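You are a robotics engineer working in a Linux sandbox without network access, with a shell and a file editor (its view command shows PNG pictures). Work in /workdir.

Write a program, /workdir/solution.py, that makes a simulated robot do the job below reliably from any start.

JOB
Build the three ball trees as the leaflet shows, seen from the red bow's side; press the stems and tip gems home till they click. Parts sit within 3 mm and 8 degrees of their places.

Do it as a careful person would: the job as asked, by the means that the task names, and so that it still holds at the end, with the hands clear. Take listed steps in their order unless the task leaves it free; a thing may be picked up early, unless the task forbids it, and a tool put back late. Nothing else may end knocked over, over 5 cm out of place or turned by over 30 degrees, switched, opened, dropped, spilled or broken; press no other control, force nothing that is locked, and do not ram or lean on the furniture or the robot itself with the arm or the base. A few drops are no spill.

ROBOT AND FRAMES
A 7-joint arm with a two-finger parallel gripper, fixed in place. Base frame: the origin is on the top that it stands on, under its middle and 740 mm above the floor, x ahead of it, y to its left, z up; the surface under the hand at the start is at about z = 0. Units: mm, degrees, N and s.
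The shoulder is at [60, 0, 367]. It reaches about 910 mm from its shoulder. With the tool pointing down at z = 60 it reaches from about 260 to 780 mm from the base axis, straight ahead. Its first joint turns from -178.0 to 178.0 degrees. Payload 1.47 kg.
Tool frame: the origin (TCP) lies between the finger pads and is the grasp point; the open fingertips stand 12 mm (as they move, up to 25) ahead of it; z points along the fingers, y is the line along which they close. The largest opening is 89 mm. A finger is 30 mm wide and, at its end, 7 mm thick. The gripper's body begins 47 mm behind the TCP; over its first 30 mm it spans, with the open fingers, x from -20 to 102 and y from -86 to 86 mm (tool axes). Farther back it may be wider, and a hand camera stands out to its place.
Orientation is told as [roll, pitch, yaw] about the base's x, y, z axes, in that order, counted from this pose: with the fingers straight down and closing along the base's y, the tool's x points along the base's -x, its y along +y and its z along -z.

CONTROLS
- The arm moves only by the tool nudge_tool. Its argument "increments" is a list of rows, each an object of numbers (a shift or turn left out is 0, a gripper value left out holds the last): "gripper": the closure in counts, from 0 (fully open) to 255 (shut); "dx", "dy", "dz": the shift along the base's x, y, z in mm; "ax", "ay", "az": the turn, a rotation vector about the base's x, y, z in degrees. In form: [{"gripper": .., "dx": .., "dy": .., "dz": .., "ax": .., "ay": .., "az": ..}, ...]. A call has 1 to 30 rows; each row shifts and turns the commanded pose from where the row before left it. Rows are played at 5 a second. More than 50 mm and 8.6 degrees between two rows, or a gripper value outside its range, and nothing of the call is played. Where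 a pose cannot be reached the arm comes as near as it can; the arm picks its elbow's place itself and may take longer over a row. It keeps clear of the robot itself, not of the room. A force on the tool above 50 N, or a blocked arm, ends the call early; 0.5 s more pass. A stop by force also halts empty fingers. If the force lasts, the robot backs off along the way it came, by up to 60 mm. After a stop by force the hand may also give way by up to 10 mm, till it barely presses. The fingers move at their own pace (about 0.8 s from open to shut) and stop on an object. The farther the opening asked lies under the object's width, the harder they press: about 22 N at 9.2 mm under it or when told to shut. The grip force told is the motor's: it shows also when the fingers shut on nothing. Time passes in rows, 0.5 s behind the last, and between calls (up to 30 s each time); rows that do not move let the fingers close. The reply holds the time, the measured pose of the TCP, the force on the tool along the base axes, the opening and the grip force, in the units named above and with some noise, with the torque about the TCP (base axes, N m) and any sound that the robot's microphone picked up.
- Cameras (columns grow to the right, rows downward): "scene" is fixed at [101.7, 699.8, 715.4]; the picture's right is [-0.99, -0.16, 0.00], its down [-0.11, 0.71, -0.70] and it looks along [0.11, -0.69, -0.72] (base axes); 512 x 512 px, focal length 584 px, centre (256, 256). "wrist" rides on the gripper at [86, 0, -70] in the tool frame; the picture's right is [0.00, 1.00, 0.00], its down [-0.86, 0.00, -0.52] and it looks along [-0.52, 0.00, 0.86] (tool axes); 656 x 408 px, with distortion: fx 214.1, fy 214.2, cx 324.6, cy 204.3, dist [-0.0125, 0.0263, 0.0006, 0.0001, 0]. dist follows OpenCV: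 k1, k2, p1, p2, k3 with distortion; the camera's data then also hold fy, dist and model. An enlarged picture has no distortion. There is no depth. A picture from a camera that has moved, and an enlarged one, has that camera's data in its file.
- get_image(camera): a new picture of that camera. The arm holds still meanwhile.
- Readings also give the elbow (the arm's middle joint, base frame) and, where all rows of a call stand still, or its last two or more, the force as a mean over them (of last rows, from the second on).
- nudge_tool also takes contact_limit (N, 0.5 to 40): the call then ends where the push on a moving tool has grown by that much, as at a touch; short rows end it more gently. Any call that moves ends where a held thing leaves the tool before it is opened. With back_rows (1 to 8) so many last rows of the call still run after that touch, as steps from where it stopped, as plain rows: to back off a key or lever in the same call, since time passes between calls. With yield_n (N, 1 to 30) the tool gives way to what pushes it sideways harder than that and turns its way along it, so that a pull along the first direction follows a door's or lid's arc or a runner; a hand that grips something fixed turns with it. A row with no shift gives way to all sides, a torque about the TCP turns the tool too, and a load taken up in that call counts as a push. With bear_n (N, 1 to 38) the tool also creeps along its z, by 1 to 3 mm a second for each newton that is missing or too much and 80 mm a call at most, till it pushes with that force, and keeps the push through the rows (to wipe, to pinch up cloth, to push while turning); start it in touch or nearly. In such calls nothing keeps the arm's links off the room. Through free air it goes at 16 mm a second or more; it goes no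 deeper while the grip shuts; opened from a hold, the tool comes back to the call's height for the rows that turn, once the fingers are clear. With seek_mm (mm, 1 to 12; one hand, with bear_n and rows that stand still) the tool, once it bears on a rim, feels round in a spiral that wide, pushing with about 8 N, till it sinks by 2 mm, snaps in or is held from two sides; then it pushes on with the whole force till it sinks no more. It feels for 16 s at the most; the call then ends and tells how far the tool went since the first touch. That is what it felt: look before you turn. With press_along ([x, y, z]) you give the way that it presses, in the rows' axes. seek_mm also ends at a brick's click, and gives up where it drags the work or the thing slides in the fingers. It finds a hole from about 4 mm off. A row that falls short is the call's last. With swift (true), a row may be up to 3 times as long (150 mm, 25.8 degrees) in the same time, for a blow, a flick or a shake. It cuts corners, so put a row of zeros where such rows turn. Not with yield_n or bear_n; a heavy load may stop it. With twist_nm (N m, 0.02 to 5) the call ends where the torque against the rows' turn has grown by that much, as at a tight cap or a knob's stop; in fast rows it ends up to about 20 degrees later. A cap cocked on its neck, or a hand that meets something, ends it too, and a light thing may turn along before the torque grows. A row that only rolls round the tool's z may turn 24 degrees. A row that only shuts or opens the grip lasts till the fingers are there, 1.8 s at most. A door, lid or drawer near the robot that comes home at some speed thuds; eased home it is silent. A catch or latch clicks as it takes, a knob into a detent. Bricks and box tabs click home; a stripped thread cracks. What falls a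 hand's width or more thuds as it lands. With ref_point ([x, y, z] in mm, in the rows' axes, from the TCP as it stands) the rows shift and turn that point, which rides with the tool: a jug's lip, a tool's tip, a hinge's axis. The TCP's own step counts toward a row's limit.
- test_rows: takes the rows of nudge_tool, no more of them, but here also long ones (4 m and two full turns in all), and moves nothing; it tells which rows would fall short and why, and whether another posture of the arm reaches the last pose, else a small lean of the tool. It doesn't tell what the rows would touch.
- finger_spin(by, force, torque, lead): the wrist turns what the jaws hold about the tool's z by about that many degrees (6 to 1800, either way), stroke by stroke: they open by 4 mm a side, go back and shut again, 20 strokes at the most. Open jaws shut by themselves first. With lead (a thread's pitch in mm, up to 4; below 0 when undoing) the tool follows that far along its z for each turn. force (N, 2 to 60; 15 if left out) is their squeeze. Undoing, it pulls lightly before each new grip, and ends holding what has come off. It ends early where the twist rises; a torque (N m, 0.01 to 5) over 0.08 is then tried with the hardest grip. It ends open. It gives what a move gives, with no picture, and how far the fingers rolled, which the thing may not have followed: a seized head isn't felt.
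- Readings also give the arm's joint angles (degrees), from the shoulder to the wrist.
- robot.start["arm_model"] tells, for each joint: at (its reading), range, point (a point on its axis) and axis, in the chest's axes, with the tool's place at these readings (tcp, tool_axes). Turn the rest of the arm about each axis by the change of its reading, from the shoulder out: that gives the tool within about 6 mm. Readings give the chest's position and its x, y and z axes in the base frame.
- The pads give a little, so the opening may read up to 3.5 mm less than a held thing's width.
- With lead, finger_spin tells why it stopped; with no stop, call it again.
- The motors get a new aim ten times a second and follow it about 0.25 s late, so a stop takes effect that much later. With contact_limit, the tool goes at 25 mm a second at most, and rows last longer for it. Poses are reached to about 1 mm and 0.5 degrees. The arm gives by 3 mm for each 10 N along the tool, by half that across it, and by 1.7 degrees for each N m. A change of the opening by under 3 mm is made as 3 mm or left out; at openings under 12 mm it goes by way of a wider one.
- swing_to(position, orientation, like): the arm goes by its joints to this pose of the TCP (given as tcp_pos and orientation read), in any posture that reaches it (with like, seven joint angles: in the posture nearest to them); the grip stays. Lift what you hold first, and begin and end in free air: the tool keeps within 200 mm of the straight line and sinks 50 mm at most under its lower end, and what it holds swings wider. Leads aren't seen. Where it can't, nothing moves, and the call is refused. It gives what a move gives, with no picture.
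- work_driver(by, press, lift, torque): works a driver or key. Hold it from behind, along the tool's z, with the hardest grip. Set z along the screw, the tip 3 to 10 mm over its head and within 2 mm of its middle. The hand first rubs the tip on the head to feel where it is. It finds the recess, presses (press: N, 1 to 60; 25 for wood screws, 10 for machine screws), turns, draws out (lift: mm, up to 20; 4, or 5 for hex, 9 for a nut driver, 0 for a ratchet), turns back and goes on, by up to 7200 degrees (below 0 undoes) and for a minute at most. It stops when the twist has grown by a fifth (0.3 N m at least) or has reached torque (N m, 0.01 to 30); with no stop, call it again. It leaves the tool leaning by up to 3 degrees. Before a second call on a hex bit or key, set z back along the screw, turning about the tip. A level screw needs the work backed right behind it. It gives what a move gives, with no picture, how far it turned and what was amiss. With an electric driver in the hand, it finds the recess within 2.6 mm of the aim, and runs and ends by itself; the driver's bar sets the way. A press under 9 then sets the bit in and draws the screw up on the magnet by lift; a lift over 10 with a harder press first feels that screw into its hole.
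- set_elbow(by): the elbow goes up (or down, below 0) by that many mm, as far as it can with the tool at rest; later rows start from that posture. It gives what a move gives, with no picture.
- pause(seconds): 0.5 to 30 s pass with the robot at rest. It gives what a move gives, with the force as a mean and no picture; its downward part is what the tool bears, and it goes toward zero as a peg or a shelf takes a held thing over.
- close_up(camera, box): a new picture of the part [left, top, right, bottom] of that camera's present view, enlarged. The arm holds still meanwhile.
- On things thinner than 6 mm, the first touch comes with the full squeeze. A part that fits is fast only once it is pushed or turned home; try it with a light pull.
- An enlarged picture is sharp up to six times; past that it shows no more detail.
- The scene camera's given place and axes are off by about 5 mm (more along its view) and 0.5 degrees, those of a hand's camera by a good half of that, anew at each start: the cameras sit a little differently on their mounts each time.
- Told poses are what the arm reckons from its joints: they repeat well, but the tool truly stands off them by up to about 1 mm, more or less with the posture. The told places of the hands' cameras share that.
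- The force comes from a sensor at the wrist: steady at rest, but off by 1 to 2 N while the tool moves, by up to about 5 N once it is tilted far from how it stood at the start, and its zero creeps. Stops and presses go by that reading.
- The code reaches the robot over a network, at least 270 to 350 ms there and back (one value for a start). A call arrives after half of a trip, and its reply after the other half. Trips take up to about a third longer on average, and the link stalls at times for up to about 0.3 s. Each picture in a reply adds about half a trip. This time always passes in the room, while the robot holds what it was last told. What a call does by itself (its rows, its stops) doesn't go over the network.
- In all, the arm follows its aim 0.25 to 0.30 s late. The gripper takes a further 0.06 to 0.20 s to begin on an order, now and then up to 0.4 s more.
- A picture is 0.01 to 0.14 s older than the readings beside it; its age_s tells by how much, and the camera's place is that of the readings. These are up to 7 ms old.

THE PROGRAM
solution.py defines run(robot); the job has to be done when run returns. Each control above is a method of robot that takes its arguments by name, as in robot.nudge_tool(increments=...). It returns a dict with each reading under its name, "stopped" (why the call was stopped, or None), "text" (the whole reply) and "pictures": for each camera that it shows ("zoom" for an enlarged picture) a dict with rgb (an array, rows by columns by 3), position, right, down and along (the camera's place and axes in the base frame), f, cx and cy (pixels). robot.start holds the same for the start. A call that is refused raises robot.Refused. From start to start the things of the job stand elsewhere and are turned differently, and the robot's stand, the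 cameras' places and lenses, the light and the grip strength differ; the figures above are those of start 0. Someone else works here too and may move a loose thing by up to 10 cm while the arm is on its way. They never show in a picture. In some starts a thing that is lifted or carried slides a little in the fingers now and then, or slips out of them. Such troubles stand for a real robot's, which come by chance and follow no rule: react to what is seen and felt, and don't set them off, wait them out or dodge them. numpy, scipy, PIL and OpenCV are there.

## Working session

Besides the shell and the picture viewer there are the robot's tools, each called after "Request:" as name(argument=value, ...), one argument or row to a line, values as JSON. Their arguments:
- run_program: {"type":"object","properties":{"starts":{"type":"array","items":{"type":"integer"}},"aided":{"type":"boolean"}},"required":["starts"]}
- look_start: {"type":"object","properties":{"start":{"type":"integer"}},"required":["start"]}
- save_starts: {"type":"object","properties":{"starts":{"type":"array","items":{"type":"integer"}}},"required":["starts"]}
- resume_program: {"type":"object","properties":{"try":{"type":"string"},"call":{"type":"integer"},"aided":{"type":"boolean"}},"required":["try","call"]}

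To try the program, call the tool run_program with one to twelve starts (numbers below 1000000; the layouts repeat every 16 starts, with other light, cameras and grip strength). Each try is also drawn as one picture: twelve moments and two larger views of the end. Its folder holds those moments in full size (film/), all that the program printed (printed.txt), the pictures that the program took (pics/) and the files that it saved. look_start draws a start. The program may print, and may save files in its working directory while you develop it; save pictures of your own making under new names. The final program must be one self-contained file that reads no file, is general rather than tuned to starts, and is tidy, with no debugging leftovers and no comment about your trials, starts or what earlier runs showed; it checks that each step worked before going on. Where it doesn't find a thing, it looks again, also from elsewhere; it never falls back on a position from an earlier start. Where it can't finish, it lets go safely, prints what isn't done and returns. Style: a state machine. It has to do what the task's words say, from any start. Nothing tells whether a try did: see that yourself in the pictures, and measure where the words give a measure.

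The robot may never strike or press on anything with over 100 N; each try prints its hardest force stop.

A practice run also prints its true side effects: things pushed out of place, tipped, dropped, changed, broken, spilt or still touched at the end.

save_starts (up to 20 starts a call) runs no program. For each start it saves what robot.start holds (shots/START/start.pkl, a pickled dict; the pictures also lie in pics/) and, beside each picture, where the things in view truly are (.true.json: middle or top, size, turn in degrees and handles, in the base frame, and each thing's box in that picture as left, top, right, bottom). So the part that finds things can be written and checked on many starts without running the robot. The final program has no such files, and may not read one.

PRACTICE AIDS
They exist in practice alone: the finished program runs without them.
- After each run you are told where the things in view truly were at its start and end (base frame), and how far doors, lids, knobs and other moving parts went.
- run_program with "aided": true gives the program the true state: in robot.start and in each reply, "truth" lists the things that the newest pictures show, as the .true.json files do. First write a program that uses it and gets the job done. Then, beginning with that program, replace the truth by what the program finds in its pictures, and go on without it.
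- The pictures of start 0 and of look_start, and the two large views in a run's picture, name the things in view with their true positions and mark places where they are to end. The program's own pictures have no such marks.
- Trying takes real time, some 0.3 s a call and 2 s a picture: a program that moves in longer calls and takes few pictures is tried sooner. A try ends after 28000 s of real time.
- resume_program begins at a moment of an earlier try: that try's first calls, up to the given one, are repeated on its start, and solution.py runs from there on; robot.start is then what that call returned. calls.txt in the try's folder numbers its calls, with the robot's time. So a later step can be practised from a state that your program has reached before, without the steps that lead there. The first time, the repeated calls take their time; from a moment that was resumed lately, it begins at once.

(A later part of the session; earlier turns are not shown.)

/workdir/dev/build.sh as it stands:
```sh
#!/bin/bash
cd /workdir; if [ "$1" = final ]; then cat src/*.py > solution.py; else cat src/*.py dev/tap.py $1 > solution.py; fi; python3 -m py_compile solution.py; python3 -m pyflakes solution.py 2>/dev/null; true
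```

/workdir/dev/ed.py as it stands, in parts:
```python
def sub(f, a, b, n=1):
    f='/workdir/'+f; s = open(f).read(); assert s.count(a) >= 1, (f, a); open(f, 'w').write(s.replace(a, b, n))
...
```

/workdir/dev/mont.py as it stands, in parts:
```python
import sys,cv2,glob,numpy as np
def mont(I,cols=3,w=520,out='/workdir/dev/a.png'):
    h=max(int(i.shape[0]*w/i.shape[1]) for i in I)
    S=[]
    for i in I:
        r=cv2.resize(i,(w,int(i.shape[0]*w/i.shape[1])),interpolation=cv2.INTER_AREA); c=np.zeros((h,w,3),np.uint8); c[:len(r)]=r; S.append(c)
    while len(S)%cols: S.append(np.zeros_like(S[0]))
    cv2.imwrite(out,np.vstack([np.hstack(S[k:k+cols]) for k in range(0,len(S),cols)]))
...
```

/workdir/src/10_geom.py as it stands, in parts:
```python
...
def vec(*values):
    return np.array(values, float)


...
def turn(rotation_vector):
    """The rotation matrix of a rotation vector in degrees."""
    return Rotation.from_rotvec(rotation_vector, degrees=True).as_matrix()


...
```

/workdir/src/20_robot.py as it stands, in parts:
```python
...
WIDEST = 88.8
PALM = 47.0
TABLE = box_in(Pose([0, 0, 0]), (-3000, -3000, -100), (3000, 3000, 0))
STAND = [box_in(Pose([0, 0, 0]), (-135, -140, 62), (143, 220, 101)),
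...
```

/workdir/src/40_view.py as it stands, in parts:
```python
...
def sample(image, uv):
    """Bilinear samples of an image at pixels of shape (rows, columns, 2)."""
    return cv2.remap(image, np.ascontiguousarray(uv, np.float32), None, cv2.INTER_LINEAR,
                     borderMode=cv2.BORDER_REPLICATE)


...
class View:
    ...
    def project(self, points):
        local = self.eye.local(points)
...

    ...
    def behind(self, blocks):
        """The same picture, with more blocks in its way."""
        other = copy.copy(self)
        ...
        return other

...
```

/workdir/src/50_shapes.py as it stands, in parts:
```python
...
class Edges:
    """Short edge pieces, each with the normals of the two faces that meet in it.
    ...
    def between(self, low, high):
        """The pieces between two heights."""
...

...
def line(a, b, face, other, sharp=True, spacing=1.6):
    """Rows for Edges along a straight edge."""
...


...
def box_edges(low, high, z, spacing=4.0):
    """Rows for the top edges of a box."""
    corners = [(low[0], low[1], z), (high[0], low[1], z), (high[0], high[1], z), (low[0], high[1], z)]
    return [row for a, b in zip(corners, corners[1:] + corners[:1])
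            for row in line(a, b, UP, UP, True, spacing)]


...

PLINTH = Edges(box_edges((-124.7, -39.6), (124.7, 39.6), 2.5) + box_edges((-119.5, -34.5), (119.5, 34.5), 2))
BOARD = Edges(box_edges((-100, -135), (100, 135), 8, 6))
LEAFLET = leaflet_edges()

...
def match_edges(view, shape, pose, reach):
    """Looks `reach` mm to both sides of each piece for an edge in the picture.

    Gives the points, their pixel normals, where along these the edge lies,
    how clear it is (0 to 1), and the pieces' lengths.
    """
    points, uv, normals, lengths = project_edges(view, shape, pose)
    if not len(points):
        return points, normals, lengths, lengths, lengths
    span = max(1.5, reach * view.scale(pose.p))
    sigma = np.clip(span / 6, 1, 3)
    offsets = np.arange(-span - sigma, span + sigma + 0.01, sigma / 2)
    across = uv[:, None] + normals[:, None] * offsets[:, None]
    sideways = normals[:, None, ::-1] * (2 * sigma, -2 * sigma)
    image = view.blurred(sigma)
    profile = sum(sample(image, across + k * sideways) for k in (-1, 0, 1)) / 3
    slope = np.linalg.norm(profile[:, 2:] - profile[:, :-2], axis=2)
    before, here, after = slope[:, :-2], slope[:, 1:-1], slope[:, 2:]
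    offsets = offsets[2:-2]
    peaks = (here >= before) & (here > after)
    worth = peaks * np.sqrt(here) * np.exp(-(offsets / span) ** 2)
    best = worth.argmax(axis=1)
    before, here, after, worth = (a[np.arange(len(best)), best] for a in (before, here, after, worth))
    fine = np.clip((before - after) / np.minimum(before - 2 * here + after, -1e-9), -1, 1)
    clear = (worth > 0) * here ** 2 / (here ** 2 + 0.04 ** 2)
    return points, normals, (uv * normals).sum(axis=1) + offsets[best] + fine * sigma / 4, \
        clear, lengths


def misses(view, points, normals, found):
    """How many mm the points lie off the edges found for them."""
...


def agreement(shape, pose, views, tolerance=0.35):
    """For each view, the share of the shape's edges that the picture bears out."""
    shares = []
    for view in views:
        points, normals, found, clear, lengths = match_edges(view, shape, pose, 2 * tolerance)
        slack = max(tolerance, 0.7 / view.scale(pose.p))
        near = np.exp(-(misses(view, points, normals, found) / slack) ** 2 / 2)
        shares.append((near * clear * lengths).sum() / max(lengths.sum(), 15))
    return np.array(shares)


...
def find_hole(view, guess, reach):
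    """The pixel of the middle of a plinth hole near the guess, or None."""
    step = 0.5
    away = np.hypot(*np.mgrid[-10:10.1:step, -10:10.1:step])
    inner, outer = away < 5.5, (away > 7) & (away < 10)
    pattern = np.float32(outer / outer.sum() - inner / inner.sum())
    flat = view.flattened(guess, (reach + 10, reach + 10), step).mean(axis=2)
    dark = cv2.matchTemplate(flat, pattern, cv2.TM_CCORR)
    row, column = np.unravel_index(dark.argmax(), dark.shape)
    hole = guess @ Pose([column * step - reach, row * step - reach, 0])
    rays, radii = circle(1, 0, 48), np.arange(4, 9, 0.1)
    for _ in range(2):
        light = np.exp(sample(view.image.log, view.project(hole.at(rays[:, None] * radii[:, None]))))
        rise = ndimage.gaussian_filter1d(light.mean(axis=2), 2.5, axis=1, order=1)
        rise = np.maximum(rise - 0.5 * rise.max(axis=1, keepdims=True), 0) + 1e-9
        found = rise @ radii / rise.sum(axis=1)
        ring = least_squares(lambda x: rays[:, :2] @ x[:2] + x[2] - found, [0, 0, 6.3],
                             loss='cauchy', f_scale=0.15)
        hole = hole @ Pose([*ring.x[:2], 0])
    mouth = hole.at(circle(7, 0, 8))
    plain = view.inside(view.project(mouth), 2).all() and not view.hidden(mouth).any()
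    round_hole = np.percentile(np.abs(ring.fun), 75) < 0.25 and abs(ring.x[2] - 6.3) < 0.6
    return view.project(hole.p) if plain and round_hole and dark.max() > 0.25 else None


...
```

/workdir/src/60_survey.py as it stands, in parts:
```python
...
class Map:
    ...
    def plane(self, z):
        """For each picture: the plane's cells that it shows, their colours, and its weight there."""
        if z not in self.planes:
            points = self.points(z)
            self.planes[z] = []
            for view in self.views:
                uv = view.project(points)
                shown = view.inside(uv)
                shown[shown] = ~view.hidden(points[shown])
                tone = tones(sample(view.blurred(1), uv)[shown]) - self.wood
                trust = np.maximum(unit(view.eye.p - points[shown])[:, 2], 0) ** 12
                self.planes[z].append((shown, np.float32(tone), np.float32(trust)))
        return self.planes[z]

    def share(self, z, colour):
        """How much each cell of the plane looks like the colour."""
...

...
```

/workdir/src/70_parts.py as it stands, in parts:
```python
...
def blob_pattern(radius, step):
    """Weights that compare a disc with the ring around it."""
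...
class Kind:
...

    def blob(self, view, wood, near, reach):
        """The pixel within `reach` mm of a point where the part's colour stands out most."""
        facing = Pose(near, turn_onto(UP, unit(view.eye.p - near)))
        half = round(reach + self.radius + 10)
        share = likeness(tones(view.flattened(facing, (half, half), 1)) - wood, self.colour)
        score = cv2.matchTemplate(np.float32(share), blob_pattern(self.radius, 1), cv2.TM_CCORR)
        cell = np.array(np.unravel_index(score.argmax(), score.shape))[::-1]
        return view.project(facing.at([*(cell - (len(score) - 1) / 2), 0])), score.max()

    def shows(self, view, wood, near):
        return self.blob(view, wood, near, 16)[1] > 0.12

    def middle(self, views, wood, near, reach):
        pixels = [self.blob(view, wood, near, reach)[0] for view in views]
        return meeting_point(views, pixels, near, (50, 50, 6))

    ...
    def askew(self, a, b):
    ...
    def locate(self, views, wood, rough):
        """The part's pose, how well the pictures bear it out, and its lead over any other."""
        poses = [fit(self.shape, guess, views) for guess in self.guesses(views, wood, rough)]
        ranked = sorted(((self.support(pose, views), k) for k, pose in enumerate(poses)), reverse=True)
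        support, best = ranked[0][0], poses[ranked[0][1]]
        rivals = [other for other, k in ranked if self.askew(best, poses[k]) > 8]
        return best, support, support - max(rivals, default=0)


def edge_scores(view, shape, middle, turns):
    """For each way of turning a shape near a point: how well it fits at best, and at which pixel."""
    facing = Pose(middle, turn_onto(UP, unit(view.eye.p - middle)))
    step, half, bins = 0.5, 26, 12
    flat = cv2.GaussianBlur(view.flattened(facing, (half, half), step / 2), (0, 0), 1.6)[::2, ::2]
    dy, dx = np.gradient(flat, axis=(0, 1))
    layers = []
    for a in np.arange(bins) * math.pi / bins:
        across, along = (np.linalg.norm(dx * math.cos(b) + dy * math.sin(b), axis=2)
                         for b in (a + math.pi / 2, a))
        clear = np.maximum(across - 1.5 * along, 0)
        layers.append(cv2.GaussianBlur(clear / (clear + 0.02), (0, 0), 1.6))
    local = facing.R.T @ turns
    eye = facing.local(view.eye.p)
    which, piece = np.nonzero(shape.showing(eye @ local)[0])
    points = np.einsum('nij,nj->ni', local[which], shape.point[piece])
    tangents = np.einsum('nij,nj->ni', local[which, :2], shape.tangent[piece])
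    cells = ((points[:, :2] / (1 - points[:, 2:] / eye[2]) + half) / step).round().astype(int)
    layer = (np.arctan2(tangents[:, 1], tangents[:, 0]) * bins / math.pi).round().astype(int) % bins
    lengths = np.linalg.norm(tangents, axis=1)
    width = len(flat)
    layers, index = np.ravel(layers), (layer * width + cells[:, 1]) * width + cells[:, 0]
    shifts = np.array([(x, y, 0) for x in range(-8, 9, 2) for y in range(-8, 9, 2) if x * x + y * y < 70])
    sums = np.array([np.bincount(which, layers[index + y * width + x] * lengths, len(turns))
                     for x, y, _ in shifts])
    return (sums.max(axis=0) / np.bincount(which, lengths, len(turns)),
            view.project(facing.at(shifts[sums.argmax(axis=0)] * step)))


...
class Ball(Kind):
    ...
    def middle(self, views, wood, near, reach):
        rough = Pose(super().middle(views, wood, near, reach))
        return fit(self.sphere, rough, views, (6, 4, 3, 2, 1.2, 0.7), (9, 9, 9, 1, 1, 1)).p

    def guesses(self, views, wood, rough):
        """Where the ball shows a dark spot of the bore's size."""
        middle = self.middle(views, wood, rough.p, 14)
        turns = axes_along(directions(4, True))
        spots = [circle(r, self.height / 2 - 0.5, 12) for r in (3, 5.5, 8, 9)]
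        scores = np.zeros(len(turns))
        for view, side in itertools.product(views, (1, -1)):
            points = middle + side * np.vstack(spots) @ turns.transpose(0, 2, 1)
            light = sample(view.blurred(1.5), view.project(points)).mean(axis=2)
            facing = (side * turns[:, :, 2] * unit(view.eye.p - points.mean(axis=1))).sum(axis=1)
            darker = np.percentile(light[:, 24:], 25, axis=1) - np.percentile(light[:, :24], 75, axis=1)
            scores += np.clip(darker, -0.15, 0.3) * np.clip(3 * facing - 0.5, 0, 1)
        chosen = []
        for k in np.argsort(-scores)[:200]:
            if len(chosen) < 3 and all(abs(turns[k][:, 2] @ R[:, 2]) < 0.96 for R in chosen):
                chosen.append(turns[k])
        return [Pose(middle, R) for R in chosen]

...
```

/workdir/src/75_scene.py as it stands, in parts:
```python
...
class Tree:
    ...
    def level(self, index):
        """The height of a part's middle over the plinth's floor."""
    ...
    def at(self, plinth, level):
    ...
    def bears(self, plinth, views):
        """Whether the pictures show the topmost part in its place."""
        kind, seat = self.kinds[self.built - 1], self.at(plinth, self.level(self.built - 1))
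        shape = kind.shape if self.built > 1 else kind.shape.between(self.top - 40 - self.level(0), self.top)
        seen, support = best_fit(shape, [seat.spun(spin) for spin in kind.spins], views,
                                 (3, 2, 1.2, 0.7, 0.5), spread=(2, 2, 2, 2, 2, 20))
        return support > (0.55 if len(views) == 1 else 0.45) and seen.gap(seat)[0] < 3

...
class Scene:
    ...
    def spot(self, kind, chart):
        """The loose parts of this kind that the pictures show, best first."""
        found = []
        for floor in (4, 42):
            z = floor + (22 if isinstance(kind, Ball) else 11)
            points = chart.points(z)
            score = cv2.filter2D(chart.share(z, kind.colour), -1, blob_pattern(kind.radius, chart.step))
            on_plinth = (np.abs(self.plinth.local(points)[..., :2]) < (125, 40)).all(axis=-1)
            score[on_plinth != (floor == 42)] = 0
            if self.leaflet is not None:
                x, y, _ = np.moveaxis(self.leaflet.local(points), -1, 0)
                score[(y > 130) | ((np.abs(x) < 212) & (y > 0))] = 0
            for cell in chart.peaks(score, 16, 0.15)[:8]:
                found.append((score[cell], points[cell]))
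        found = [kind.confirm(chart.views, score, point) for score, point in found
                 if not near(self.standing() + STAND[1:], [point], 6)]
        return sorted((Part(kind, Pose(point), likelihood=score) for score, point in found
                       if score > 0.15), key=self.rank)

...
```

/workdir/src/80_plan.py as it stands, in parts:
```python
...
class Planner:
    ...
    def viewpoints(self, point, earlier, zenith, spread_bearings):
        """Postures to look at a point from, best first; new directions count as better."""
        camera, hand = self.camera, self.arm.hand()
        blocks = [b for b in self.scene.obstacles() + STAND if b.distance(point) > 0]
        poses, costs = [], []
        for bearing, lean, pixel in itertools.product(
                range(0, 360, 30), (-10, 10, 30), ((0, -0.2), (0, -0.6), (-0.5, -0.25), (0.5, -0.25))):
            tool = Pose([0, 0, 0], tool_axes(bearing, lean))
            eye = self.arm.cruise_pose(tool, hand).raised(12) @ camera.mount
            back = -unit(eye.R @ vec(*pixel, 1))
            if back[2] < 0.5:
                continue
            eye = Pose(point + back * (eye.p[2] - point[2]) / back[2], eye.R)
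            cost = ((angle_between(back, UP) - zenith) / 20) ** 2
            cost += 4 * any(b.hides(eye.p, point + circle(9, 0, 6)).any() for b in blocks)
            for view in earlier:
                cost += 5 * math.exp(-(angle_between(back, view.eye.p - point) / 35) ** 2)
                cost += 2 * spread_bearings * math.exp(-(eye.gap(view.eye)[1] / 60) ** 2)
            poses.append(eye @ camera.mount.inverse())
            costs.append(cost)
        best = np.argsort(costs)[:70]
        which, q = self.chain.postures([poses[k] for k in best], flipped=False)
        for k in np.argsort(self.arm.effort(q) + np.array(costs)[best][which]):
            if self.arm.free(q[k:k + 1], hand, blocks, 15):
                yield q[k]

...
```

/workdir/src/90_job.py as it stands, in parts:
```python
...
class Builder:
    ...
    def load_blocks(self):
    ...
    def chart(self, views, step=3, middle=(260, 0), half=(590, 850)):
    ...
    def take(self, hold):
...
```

```bash
cd /workdir; cat src/90_job.py
```

```text
# --------------------------------------------------------------------------
# The job
# --------------------------------------------------------------------------

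# Arcs to survey the bench from: facings, the camera's side, and the radius.
SWEEPS = ((range(-100, 101, 20), 1, 340), (range(-150, 121, 20), -1, 300),
          (range(-130, 121, 15), 1, 480))
PATIENCE = 9
FIRM_PUSH = 32.0
PRESS_EDGES = (15.5, 18, 13)


class Builder:
    """The state machine. Each state is a method that returns the next state.

    survey, calibrate, take_stock; then for each part choose, inspect, prepare,
    pick, carry, hover, aim, lower, check; at last review and finish. Whatever
    goes wrong leads to recover, and from there to search, find_plinth,
    set_aside or another try.
    """

    def __init__(self, robot):
        self.robot = robot
        self.arm = Arm(robot)
        self.camera = Camera(self.arm)
        self.scene = Scene()
        self.planner = Planner(self.arm, self.camera, self.scene)
        self.visits = collections.Counter()
        self.overview, self.plinth_guesses, self.tried_grips = [], [], []
        self.unreviewed = list(self.scene.trees)
        self.tree = self.kind = self.part = self.hold = self.plan = self.way = None
        self.after_pick = self.last_seen = None
        self.plinth_is_fresh = False
        self.edges_to_press, self.clicked_home = [], set()

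    def run(self):
        state = self.survey
        while state is not None:
            self.visits[state] += 1
            if self.visits[state] > PATIENCE:
                state = self.give_up
            try:
                state = state()
            except Exception as trouble:
                print(f'{state.__name__}: {trouble}')
                state = None if state == self.finish else self.recover
        self.report()

    # ---- taking pictures

    def look(self, points, margin, earlier=(), zenith=28, spread_bearings=False):
        """A picture of the points from a direction unlike the earlier ones."""
        arm = self.arm
        middle = np.reshape(points, (-1, 3)).mean(axis=0)
        arm.rise()
        for q in itertools.islice(self.planner.viewpoints(middle, earlier, zenith,
                                                          spread_bearings), 8):
            if arm.travel(q, self.scene.obstacles()):
                return self.camera.frame(points, margin).behind(self.load_blocks())
        raise Setback('there is no place to look from')

    def looks(self, count, points, margin, zenith):
        views = []
        for _ in range(count):
            views.append(self.look(points, margin, views, zenith, spread_bearings=True))
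        return views

    def load_blocks(self):
        return [] if self.hold is None else [self.kind.block(self.arm.pose @ self.hold)]

    def unhidden(self, view, part):
        return view.toward(part.pose.p, part.kind.bound, self.scene.obstacles([part]) + STAND)

    def sweep(self, number):
        """Pictures of the bench from an arc round the base."""
        arm, views = self.arm, []
        facings, side, radius = SWEEPS[number % len(SWEEPS)]
        if heading(arm.pose.p - arm.chain.shoulder) > np.mean(facings):
            facings = facings[::-1]
        for facing in facings:
            place = arm.chain.shoulder * (1, 1, 0) + about_z(facing) @ vec(radius, 0, 400)
            _, q = arm.chain.postures([Pose(place, tool_axes(facing + 90 * side, 15))], False)
            if len(q) and arm.travel(q[arm.chain.awkwardness(q).argmin()], self.scene.obstacles()):
                views.append(self.camera.take(vec(200, 14), vec(545, 229)).behind(self.load_blocks()))
        return views

    def chart(self, views, step=3, middle=(260, 0), half=(590, 850)):
        views = [view.behind(self.scene.standing()) for view in views]
        middle = np.array(middle[:2], float)
        return Map(views, self.scene.wood, middle - half, middle + half, step)

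    # ---- getting to know the bench

    def survey(self):
        arm, scene = self.arm, self.scene
        out = np.linalg.norm(arm.pose.p[:2])
        arm.glide(Pose([*arm.pose.p[:2] * min(1, 420 / out), max(380, arm.pose.p[2])], arm.pose.R))
        self.overview += self.sweep(self.visits[self.survey] - 1)
        scene.wood = wood_tone(self.overview)
        chart = self.chart(self.overview, 4)
        scene.leaflet = find_leaflet(chart)
        scene.boards = find_boards(chart, scene.back)
        self.plinth_guesses = find_plinths(chart)
        return self.calibrate

    def calibrate(self):
        """Measures the plinth, the side of its bow, and the camera's true place."""
        for guess in self.plinth_guesses:
            views = []
            for count in range(1, 10):
                views.append(self.look(guess.at(CORNERS), 4, views, 25, spread_bearings=True))
                sights = hole_sights(guess, views)
                if count >= 3 and len(sights) < count:
                    break
                plinth = calibrate(self.camera, guess, sights) if count >= 6 else None
                bow = 0 if plinth is None else bow_ahead(plinth, views, self.scene.wood)
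                if abs(bow) > 0.15:
                    self.scene.put_plinth(plinth.spun(0 if bow > 0 else 180))
                    return self.take_stock
        raise Setback('the plinth was not found')

    def take_stock(self):
        scene = self.scene
        if scene.leaflet is not None:
            scene.leaflet = fit(LEAFLET, scene.leaflet, self.overview, WIDE, LEVEL)
        scene.boards = [(fit(BOARD, board, self.overview, WIDE, LEVEL), has_rack)
                        for board, has_rack in scene.boards]
        chart = self.chart(self.overview)
        for kind in LEAFLET_STEPS:
            if not isinstance(kind, Stem):
                scene.take_stock(kind, chart)
        self.look_at_rack()
        self.visits.clear()
        return self.choose

    def look_at_rack(self):
        scene, feet = self.scene, np.array(self.scene.rack_feet())
        if not len(feet):
            return
        views = self.looks(2, np.vstack([feet + UP * 30, feet + UP * 140]), 10, 30)
        for kind in (SHORT, MEDIUM, TALL):
            pose = kind.standing_on(feet, views) if scene.wanted(kind) else None
            if pose is not None:
                scene.parts = [part for part in scene.parts if part.kind is not kind]
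                scene.parts.append(Part(kind, pose, views))

    # ---- taking a part

    def choose(self):
        step = self.scene.next_step()
        if step is None:
            return self.review
        self.tree, self.kind = step
        self.part = self.scene.best(self.kind)
        if self.part is None:
            return self.search
        return self.prepare if self.part.views else self.inspect

    def inspect(self):
        """Finds out from close by how the part lies."""
        scene, part, kind = self.scene, self.part, self.kind
        scene.letdowns[kind].append(part.pose.p)
        views = []
        for count in range(1, 7):
            view = self.look(part.pose.p, kind.bound + 20, views, 28 if count < 3 else 45)
            views.append(self.unhidden(view, part))
            showing = [view for view in views if kind.shows(view, scene.wood, part.pose.p)]
            if count > 1 and not showing:
                break
            if count > 1:
                pose, support, lead = kind.locate(views[-3:], scene.wood, part.pose)
                if support > 0.56 and (lead > 0.05 or count > 4):
                    part.pose, part.views = pose, views[-3:]
                    scene.letdowns[kind].pop()
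                    return self.prepare
                if count > 2 and support < 0.35:
                    break
        scene.parts.remove(part)
        self.last_seen = part.pose.p
        raise Setback(f'no {kind.name} is to be made out where one was seen')

    def prepare(self):
        """Plans a grip that serves to put the part on, or else to set it down better."""
        scene, planner, part = self.scene, self.planner, self.part
        neighbours = [other for other in scene.parts if not isinstance(other.kind, Stem)]
        uses = {self.carry: lambda hold: planner.onto_tree(self.tree, hold),
                self.set_aside: lambda hold: planner.onto_board(self.kind, hold)}
        for brushed, (anyhow, self.after_pick) in itertools.product(
                ([], neighbours),
                ((False, self.carry), (False, self.set_aside), (True, self.set_aside))):
            self.plan = planner.pick(part, anyhow, uses[self.after_pick], self.tried_grips,
                                     scene.obstacles([part, *brushed]))
            if self.plan is not None:
                return self.pick
        scene.letdowns[part.kind].append(part.pose.p)
        part.views = []
        raise Setback(f'there is no way to grip the {self.kind.name}')

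    def pick(self):
        arm, part, kind = self.arm, self.part, self.kind
        way, hold, opening = self.plan
        self.tried_grips.append(way.goal)
        part.views = []
        arm.grip(opening)
        if not arm.travel(way.top, self.scene.obstacles()):
            raise Setback(f'there is no way to the {kind.name}')
        arm.creep(way.gate)
        held = vec(0, 0, np.clip(hold.local(UP * 18)[2], *kind.ends[:, 2]))
        grip = part.pose.at(held)
        view = self.unhidden(self.camera.frame(grip, kind.radius + 22), part)
        seen, support = best_fit(kind.shape, [part.pose], [view], spread=(2, 2, 0.2, 1, 1, 1))
        if support < 0.4:
            raise Setback(f'the {kind.name} has moved')
        goal = way.goal.shifted(seen.at(held) - grip)
        if arm.feel(goal) and goal.gap(arm.pose)[0] > 2.5:
            raise Setback('the fingers met something')
        arm.grip(0)
        square = abs(arm.opening - 2 * kind.radius) < 3
        if arm.opening < EMPTY or not (square or self.after_pick == self.set_aside):
            arm.grip(opening)
            raise Setback(f'the fingers did not close on the {kind.name}')
        self.scene.parts.remove(part)
        self.take(hold)
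        arm.glide(arm.aim.raised(28), 7)
        arm.rise()
        return self.after_pick

    def take(self, hold):
        self.hold = hold
        self.arm.load = np.zeros((0, 4)) if hold is None else placed(self.kind.spheres(), hold)

    def let_go(self):
        self.arm.grip(self.arm.opening + RELEASE)
        self.take(None)

    # ---- putting it on

    def go_above(self, ways):
        """Travels to the beginning of the first way that can be reached."""
        self.arm.rise()
        for self.way in itertools.islice(ways, 6):
            if self.arm.travel(self.way.top, self.scene.obstacles()):
                return True
        return False

    def carry(self):
        if self.go_above(itertools.chain(*(self.planner.onto_tree(self.tree, self.hold, margin)
                                           for margin in (1.5, 0)))):
            return self.hover
        return self.set_aside

    def hover(self):
        """Looks from above whether the part has slid in the fingers, or the plinth has moved."""
        arm, scene, kind, before = self.arm, self.scene, self.kind, self.hold
        held = arm.pose @ self.hold
        self.see_hold(self.camera.frame(held.at(kind.ends), kind.radius + 14),
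                      kind.slides(held, arm.pose.R[:, 1]))
        view = self.camera.frame(scene.plinth.at(CORNERS), 15)
        view = view.behind(self.load_blocks() + scene.standing())
        in_sight = project_edges(view, PLINTH, scene.plinth)[3].sum() > 300
        if in_sight and not self.plinth_is_fresh \
                and best_fit(PLINTH, [scene.plinth], [view], spread=LEVEL)[1] < 0.4:
            return self.find_plinth
        slid, turned = before.gap(self.hold)[0], angle_between(before.axis, self.hold.axis)
        return self.carry if slid > 3.5 or turned > 5 else self.aim

    def see_hold(self, view, guesses):
        """Measures how the part sits in the fingers, from guesses with their handicaps."""
        kind, tool = self.kind, self.arm.pose
        poses = [fit(kind.shape, guess, [view], spread=(2, 1, 2, 1, 3, 1), axes=tool.R)
                 for guess, _ in guesses]
        supports = [agreement(kind.shape, pose, [view])[0] - handicap
                    for pose, (_, handicap) in zip(poses, guesses)]
        if max(supports) > 0.4:
            self.take(upright(kind, tool.inverse() @ poses[np.argmax(supports)]))

    def tool_at(self, level):
        """The tool's pose that has the held part in line with the tree at this height."""
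        R = turn_onto(self.way.goal.R @ self.hold.axis, UP) @ self.way.goal.R
        return Pose(self.tree.at(self.scene.plinth, level).p - R @ self.hold.p, R)

    def held_at(self):
        """Where the held part's middle is, counted from the tree's foot."""
        return (self.arm.pose @ self.hold).p - self.tree.at(self.scene.plinth, 0).p

    def aim(self):
        """Brings the part close over the hole or the stem's tip and looks at both."""
        arm, scene, tree, kind = self.arm, self.scene, self.tree, self.kind
        target = tree.target(scene.plinth)
        above = self.tool_at(tree.mouth() + 12)
        pose = self.planner.peephole(above, kind, self.hold, target)
        above = above.raised(pose.p[2] - above.p[2])
        arm.creep(above)
        arm.creep(pose)
        held = arm.pose @ self.hold
        shown = held.at([kind.ends[0], (0, 0, min(kind.ends[1][2], kind.ends[0][2] + 50))])
        view = self.camera.frame([*target, *shown], max(kind.radius, 10) + 4)
        self.see_hold(view, [(held, 0)])
        found = tree.sight(scene.plinth, view.behind(self.load_blocks()))
        arm.creep(above)
        if not found and not self.plinth_is_fresh:
            return self.find_plinth
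        self.plinth_is_fresh = False
        return self.lower

    def lower(self):
        """Feels the part in or on, presses it home if it clicks, and lets go."""
        arm, tree, kind = self.arm, self.tree, self.kind
        mouth = tree.mouth()
        release = tree.level(tree.built) + self.way.drop
        arm.creep(self.tool_at(mouth + 6))
        foot = (arm.pose @ self.hold).at(kind.ends[0]) - tree.at(self.scene.plinth, 0).p
        arm.command(arm.aim.shifted(vec(-foot[0], -foot[1], -2)))
        rest, arm.clicked = arm.force, False
        for radius in (1.0, 1.0, 1.4, 1.8, 2.2, 2.6, None):
            aside = np.clip((arm.force - rest) * (0.25, 0.25, 0), -1, 1)
            touched = arm.feel(arm.aim.shifted(aside + UP * (release - self.held_at()[2])), 3)
            level = self.held_at()[2]
            down = not touched or level < release + 4.5
            if down or (level < mouth - kind.guided and radius != 1):
                break
            if radius is None:
                raise Setback(f'the {kind.name} did not go on')
            arm.rub(radius if level > mouth - 3.5 else 1.0)
        if down and kind.clicks and angle_between(arm.pose.axis, -UP) < 45:
            self.push(rest)
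        self.let_go()
        return self.count_in()

    def count_in(self):
        self.tree.built += 1
        self.clicked_home.discard(self.kind)
        self.edges_to_press = list(PRESS_EDGES)
        return self.check

    def push(self, rest):
        """Pushes straight down, harder and harder until it clicks, and eases off again."""
        arm, start = self.arm, self.arm.pose.p[2]
        for _ in range(16):
            force = arm.force - rest
            if arm.clicked or force[2] > FIRM_PUSH or arm.pose.p[2] < start - 6:
                break
            arm.command(arm.aim.shifted(np.clip(force * (0.12, 0.12, 0), -0.6, 0.6) - UP * 1.5))
        arm.command(arm.aim.raised(0.3 * (arm.force - rest)[2]))

    def check(self):
        """Looks whether the part that was let go of last sits in its place."""
        scene, tree = self.scene, self.tree
        kind = self.kind = tree.kinds[tree.built - 1]
        seat = tree.at(scene.plinth, tree.level(tree.built - 1))
        views = []
        for _ in range(4):
            view = self.look(seat.at(kind.ends), kind.radius + 12, views, 42)
            views.append(view.toward(seat.p, kind.bound, scene.standing(but=tree)))
            if tree.bears(scene.plinth, views[-2:]):
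                self.visits.clear()
                self.tried_grips, self.plinth_is_fresh = [], False
                return self.press if kind.clicks else self.choose
        if not self.plinth_is_fresh:
            return self.find_plinth
        self.plinth_is_fresh = False
        tree.built -= 1
        self.last_seen = seat.p
        raise Setback(f'the {kind.name} is not in its place')

    def press(self):
        """Presses a stem or a gem home with the fingertips, unless it has clicked."""
        arm, kind = self.arm, self.kind
        if arm.clicked:
            self.clicked_home.add(kind)
        if arm.clicked or not self.edges_to_press:
            return self.choose
        arm.grip(0)
        if not self.go_above(self.planner.presses(self.tree, self.edges_to_press.pop(0))):
            raise Setback(f'there is no way to press the {kind.name}')
        arm.creep(self.way.goal.raised(10))
        rest = arm.force
        if arm.feel(self.way.goal.raised(-4), 2.5):
            self.push(rest)
        return self.check

    # ---- when things go wrong

    def recover(self):
        """Gets the hand clear and decides how to go on."""
        arm, scene = self.arm, self.scene
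        arm.aim = arm.pose
        if self.hold is not None:
            arm.grip(0)
            if arm.opening < EMPTY:
                return self.lose
        arm.rise()
        if scene.plinth is None:
            return self.survey
        if self.hold is not None:
            stuck = self.visits[self.recover] % 3 == 0 or self.tree.abandoned
            return self.set_aside if stuck else self.carry
        return self.choose if self.last_seen is None else self.search

    def lose(self):
        """The part has slipped out: it may have landed in its place, else it is searched for."""
        over_tree = np.linalg.norm(self.held_at()[:2]) < 8
        fell_from = (self.arm.pose @ self.hold).p
        self.let_go()
        self.arm.rise()
        self.robot.pause(seconds=3)
        if over_tree:
            self.arm.clicked = False
            return self.count_in()
        self.last_seen = fell_from
        return self.search

    def search(self):
        """Looks for the part that is needed: round where it was last, else all over the bench."""
        scene, kind, around = self.scene, self.kind, self.last_seen
        self.last_seen = None
        if isinstance(kind, Stem):
            if scene.best(kind) is None:
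                scene.spot_stem(kind, self.chart(self.sweep(0), 4), self.overview)
                self.look_at_rack()
        elif around is not None:
            views = self.looks(3, vec(*around[:2], 10), 150, 12)
            scene.take_stock(kind, self.chart(views, 3, around, (180, 180)))
        else:
            self.visits[self.sweep] += 1
            if self.visits[self.sweep] == len(SWEEPS):
                scene.letdowns[kind].clear()
            scene.take_stock(kind, self.chart(self.sweep(self.visits[self.sweep])))
        return self.choose

    def find_plinth(self):
        """Measures the plinth anew; it is loose and may have been moved."""
        scene, before = self.scene, self.scene.plinth
        views = self.looks(3, before.p, 220, 15)
        chart = Map(views, scene.wood, before.p[:2] - 280, before.p[:2] + 280, 4)
        guesses = [fit(PLINTH, before, views, WIDE, LEVEL)] + find_plinths(chart, before.p[2])
        plinth, support = best_fit(PLINTH, guesses, views, spread=LEVEL)
        if support > 0.4:
            plinth = plinth.spun(0 if plinth.R[:, 0] @ before.R[:, 0] > 0 else 180)
            scene.put_plinth(plinth)
            views = self.looks(2, plinth.at(CORNERS), 10, 20)
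            scene.put_plinth(fit(PLINTH, plinth, views, spread=LEVEL))
        self.plinth_is_fresh = True
        return self.check if self.hold is None else self.carry

    def set_aside(self):
        """Sets the held part down on a board, to be taken afresh."""
        arm, kind = self.arm, self.kind
        if not self.go_above(self.planner.onto_board(kind, self.hold, 1)):
            raise Setback(f'there is no place to set the {kind.name} down')
        if not arm.feel(self.way.goal.raised(10), 40):
            arm.feel(self.way.goal.raised(-4), 2.5)
        self.scene.parts.append(Part(kind, arm.pose @ self.hold))
        self.let_go()
        arm.rise()
        self.tried_grips = []
        return self.choose

    def give_up(self):
        """Leaves the present tree unfinished and goes on with the others."""
        self.visits.clear()
        self.last_seen = None
        if self.tree is None or self.tree.abandoned:
            return self.finish
        self.tree.abandoned = True
        return self.choose if self.hold is None else self.set_aside

    # ---- the end

    def review(self):
        """Looks once more at each tree, and presses it if anything was heard to pop loose."""
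        while self.unreviewed:
            self.tree = self.unreviewed.pop(0)
            if self.tree.built == len(self.tree.kinds):
                self.arm.clicked = False
                self.edges_to_press = list(PRESS_EDGES[:1]) if self.arm.popped else []
                return self.check
        return self.finish

    def finish(self):
        arm = self.arm
        arm.aim = arm.pose
        if self.hold is not None:
            arm.feel(arm.aim.raised(self.scene.table - (arm.pose @ self.hold).p[2]), 40)
            self.let_go()
        arm.rise()
        return None

    def report(self):
        for tree in self.scene.trees:
            faults = [f'the {kind.name} has not clicked' for kind in tree.kinds[:tree.built]
                      if kind.clicks and kind not in self.clicked_home]
            faults += [f'the {kind.name} is not on' for kind in tree.kinds[tree.built:]]
            print(f'{tree.name} tree:', '; '.join(faults) or 'done')


def run(robot):
    Builder(robot).run()
```

```bash
cd /workdir; cp -r src dev/src_v5; cat dev/ed.py; cat > /tmp/tidy.py <<'EOF'
import sys; sys.path.insert(0,'/workdir/dev')
from ed import *
sub('src/20_robot.py', "PALM = 47.0\n", "")
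sub('src/50_shapes.py', """    corners = [(low[0], low[1], z), (high[0], low[1], z), (high[0], high[1], z), (low[0], high[1], z)]
""", """    corners = [(*low, z), (high[0], low[1], z), (*high, z), (low[0], high[1], z)]
""")
sub('src/50_shapes.py', """    face, up = vec(0, -math.sin(math.radians(slope)), math.cos(math.radians(slope))), \\
        vec(0, math.cos(math.radians(slope)), math.sin(math.radians(slope)))
    left, right = vec(-210, 0, 1), vec(210, 0, 1)
    return Edges([row for a, b in ((left, right), (left, left + up * 150), (right, right + up * 150))
                  for row in line(a, b, face, face, True, 6)])
""", """    _, up, face = turn([slope, 0, 0]).T
    left, right = vec(-210, 0, 1), vec(210, 0, 1)
    sides = ((left, right), (left, left + up * 150), (right, right + up * 150))
    return Edges([row for a, b in sides for row in line(a, b, face, face, True, 6)])
""")
sub('src/50_shapes.py', """PLINTH = Edges(box_edges((-124.7, -39.6), (124.7, 39.6), 2.5) + box_edges((-119.5, -34.5), (119.5, 34.5), 2))
""", """PLINTH = Edges(box_edges((-124.7, -39.6), (124.7, 39.6), 2.5)
               + box_edges((-119.5, -34.5), (119.5, 34.5), 2))
""")
sub('src/50_shapes.py', """    best = worth.argmax(axis=1)
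    before, here, after, worth = (a[np.arange(len(best)), best] for a in (before, here, after, worth))
""", """    pieces, best = np.arange(len(points)), worth.argmax(axis=1)
    before, here, after, worth = (a[pieces, best] for a in (before, here, after, worth))
""")
sub('src/50_shapes.py', """        light = np.exp(sample(view.image.log, view.project(hole.at(rays[:, None] * radii[:, None]))))
""", """        spokes = view.project(hole.at(rays[:, None] * radii[:, None]))
        light = np.exp(sample(view.image.log, spokes))
""")
sub('src/50_shapes.py', """        near = np.exp(-(misses(view, points, normals, found) / slack) ** 2 / 2)
        shares.append((near * clear * lengths).sum() / max(lengths.sum(), 15))
""", """        close = np.exp(-(misses(view, points, normals, found) / slack) ** 2 / 2)
        shares.append((close * clear * lengths).sum() / max(lengths.sum(), 15))
""")
sub('src/60_survey.py', '''"""For each picture: the plane's cells that it shows, their colours, and its weight there."""''',
 '''"""For each picture: the plane's cells that it shows, their colours, and their weights."""''')
sub('src/70_parts.py', """        ranked = sorted(((self.support(pose, views), k) for k, pose in enumerate(poses)), reverse=True)
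        support, best = ranked[0][0], poses[ranked[0][1]]
        rivals = [other for other, k in ranked if self.askew(best, poses[k]) > 8]
        return best, support, support - max(rivals, default=0)
""", """        supports = [self.support(pose, views) for pose in poses]
        best = poses[np.argmax(supports)]
        rivals = [support for support, pose in zip(supports, poses) if self.askew(best, pose) > 8]
        return best, max(supports), max(supports) - max(rivals, default=0)
""")
sub('src/70_parts.py', '''"""For each way of turning a shape near a point: how well it fits at best, and at which pixel."""''',
 '''"""For each way of turning a shape near a point: its best score, and at which pixel."""''')
sub('src/70_parts.py', """    shifts = np.array([(x, y, 0) for x in range(-8, 9, 2) for y in range(-8, 9, 2) if x * x + y * y < 70])
""", """    shifts = np.array([(x, y, 0) for x in range(-8, 9, 2) for y in range(-8, 9, 2)
                       if x * x + y * y < 70])
""")
sub('src/70_parts.py', """            darker = np.percentile(light[:, 24:], 25, axis=1) - np.percentile(light[:, :24], 75, axis=1)
""", """            darker = (np.percentile(light[:, 24:], 25, axis=1)
                      - np.percentile(light[:, :24], 75, axis=1))
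""")
sub('src/75_scene.py', """        shape = kind.shape if self.built > 1 else kind.shape.between(self.top - 40 - self.level(0), self.top)
""", """        shape = kind.shape
        if self.built == 1:
            shape = shape.between(self.top - 40 - self.level(0), self.top)
""")
sub('src/75_scene.py', """            score = cv2.filter2D(chart.share(z, kind.colour), -1, blob_pattern(kind.radius, chart.step))
""", """            share = chart.share(z, kind.colour)
            score = cv2.filter2D(share, -1, blob_pattern(kind.radius, chart.step))
""")
sub('src/80_plan.py', """        for bearing, lean, pixel in itertools.product(
                range(0, 360, 30), (-10, 10, 30), ((0, -0.2), (0, -0.6), (-0.5, -0.25), (0.5, -0.25))):
""", """        pixels = ((0, -0.2), (0, -0.6), (-0.5, -0.25), (0.5, -0.25))
        for bearing, lean, pixel in itertools.product(range(0, 360, 30), (-10, 10, 30), pixels):
""")
sub('src/90_job.py', """                views.append(self.camera.take(vec(200, 14), vec(545, 229)).behind(self.load_blocks()))
""", """                view = self.camera.take(vec(200, 14), vec(545, 229))
                views.append(view.behind(self.load_blocks()))
""")
EOF
python3 /tmp/tidy.py; printf '\n\n' >> src/75_scene.py; sed -i 's/def blob(self, view, wood, near, reach)/def blob(self, view, wood, point, reach)/; s/facing = Pose(near, turn_onto(UP, unit(view.eye.p - near)))/facing = Pose(point, turn_onto(UP, unit(view.eye.p - point)))/; s/def shows(self, view, wood, near)/def shows(self, view, wood, point)/; s/self.blob(view, wood, near, /self.blob(view, wood, point, /; s/def middle(self, views, wood, near, reach)/def middle(self, views, wood, point, reach)/; s/meeting_point(views, pixels, near, /meeting_point(views, pixels, point, /; s/super().middle(views, wood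, near, reach)/super().middle(views, wood, point, reach)/' src/70_parts.py; grep -n 'near' src/70_parts.py; cat src/*.py | awk 'length>100{print FILENAME": "FNR}'; cat /tmp/lay1.txt /tmp/lay2.txt
```

```text
def sub(f, a, b, n=1):
    f='/workdir/'+f; s = open(f).read(); assert s.count(a) >= 1, (f, a); open(f, 'w').write(s.replace(a, b, n))
def between(f, a, b, new):
    f='/workdir/'+f; s = open(f).read(); i = s.index(a); j = s.index(b, i) if b else len(s); open(f, 'w').write(s[:i] + new + s[j:])
28:    """The point nearest to the pixels' rays, drawn a little toward the guess."""
127:    """For each way of turning a shape near a point: its best score, and at which pixel."""
0 7 37 aside 0 []
```

```bash
cd /workdir; sleep 560; cat /tmp/lay1.txt /tmp/lay2.txt
```

```text
0 7 37 aside 0 []
1 0 55 aside 1 []
2 11 52 aside 1 []
3 1 55 aside 1 []
4 8 41 aside 0 []
5 4 33 aside 0 []
6 14 50 aside 1 []
7 13 75 aside 2 []
8 11 43 aside 0 []
9 8 68 aside 3 []
10 7 39 aside 0 []
11 7 38 aside 0 []
0 13 57 aside 1 []
1 7 40 aside 1 []
2 10 42 aside 0 []
3 3 58 aside 1 []
4 0 52 aside 1 []
5 11 46 aside 0 []
6 15 39 aside 0 []
7 6 43 aside 1 []
8 3 29 aside 0 []
9 15 27 aside 0 []
10 13 30 aside 0 []
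11 1 48 aside 1 []
12 15 27 aside 0 []
13 14 51 aside 1 []
```

```bash
cd /workdir; pkill -f lay_mc; dev/build.sh final; wc -l solution.py; grep -n -i 'tap\b\|inject\|truth\|pickle\|open(' solution.py; free -m
```

```text
2317 solution.py
               total        used        free      shared  buff/cache   available
Mem:            3984         384        3431          13         403        3600
Swap:              0           0           0
```

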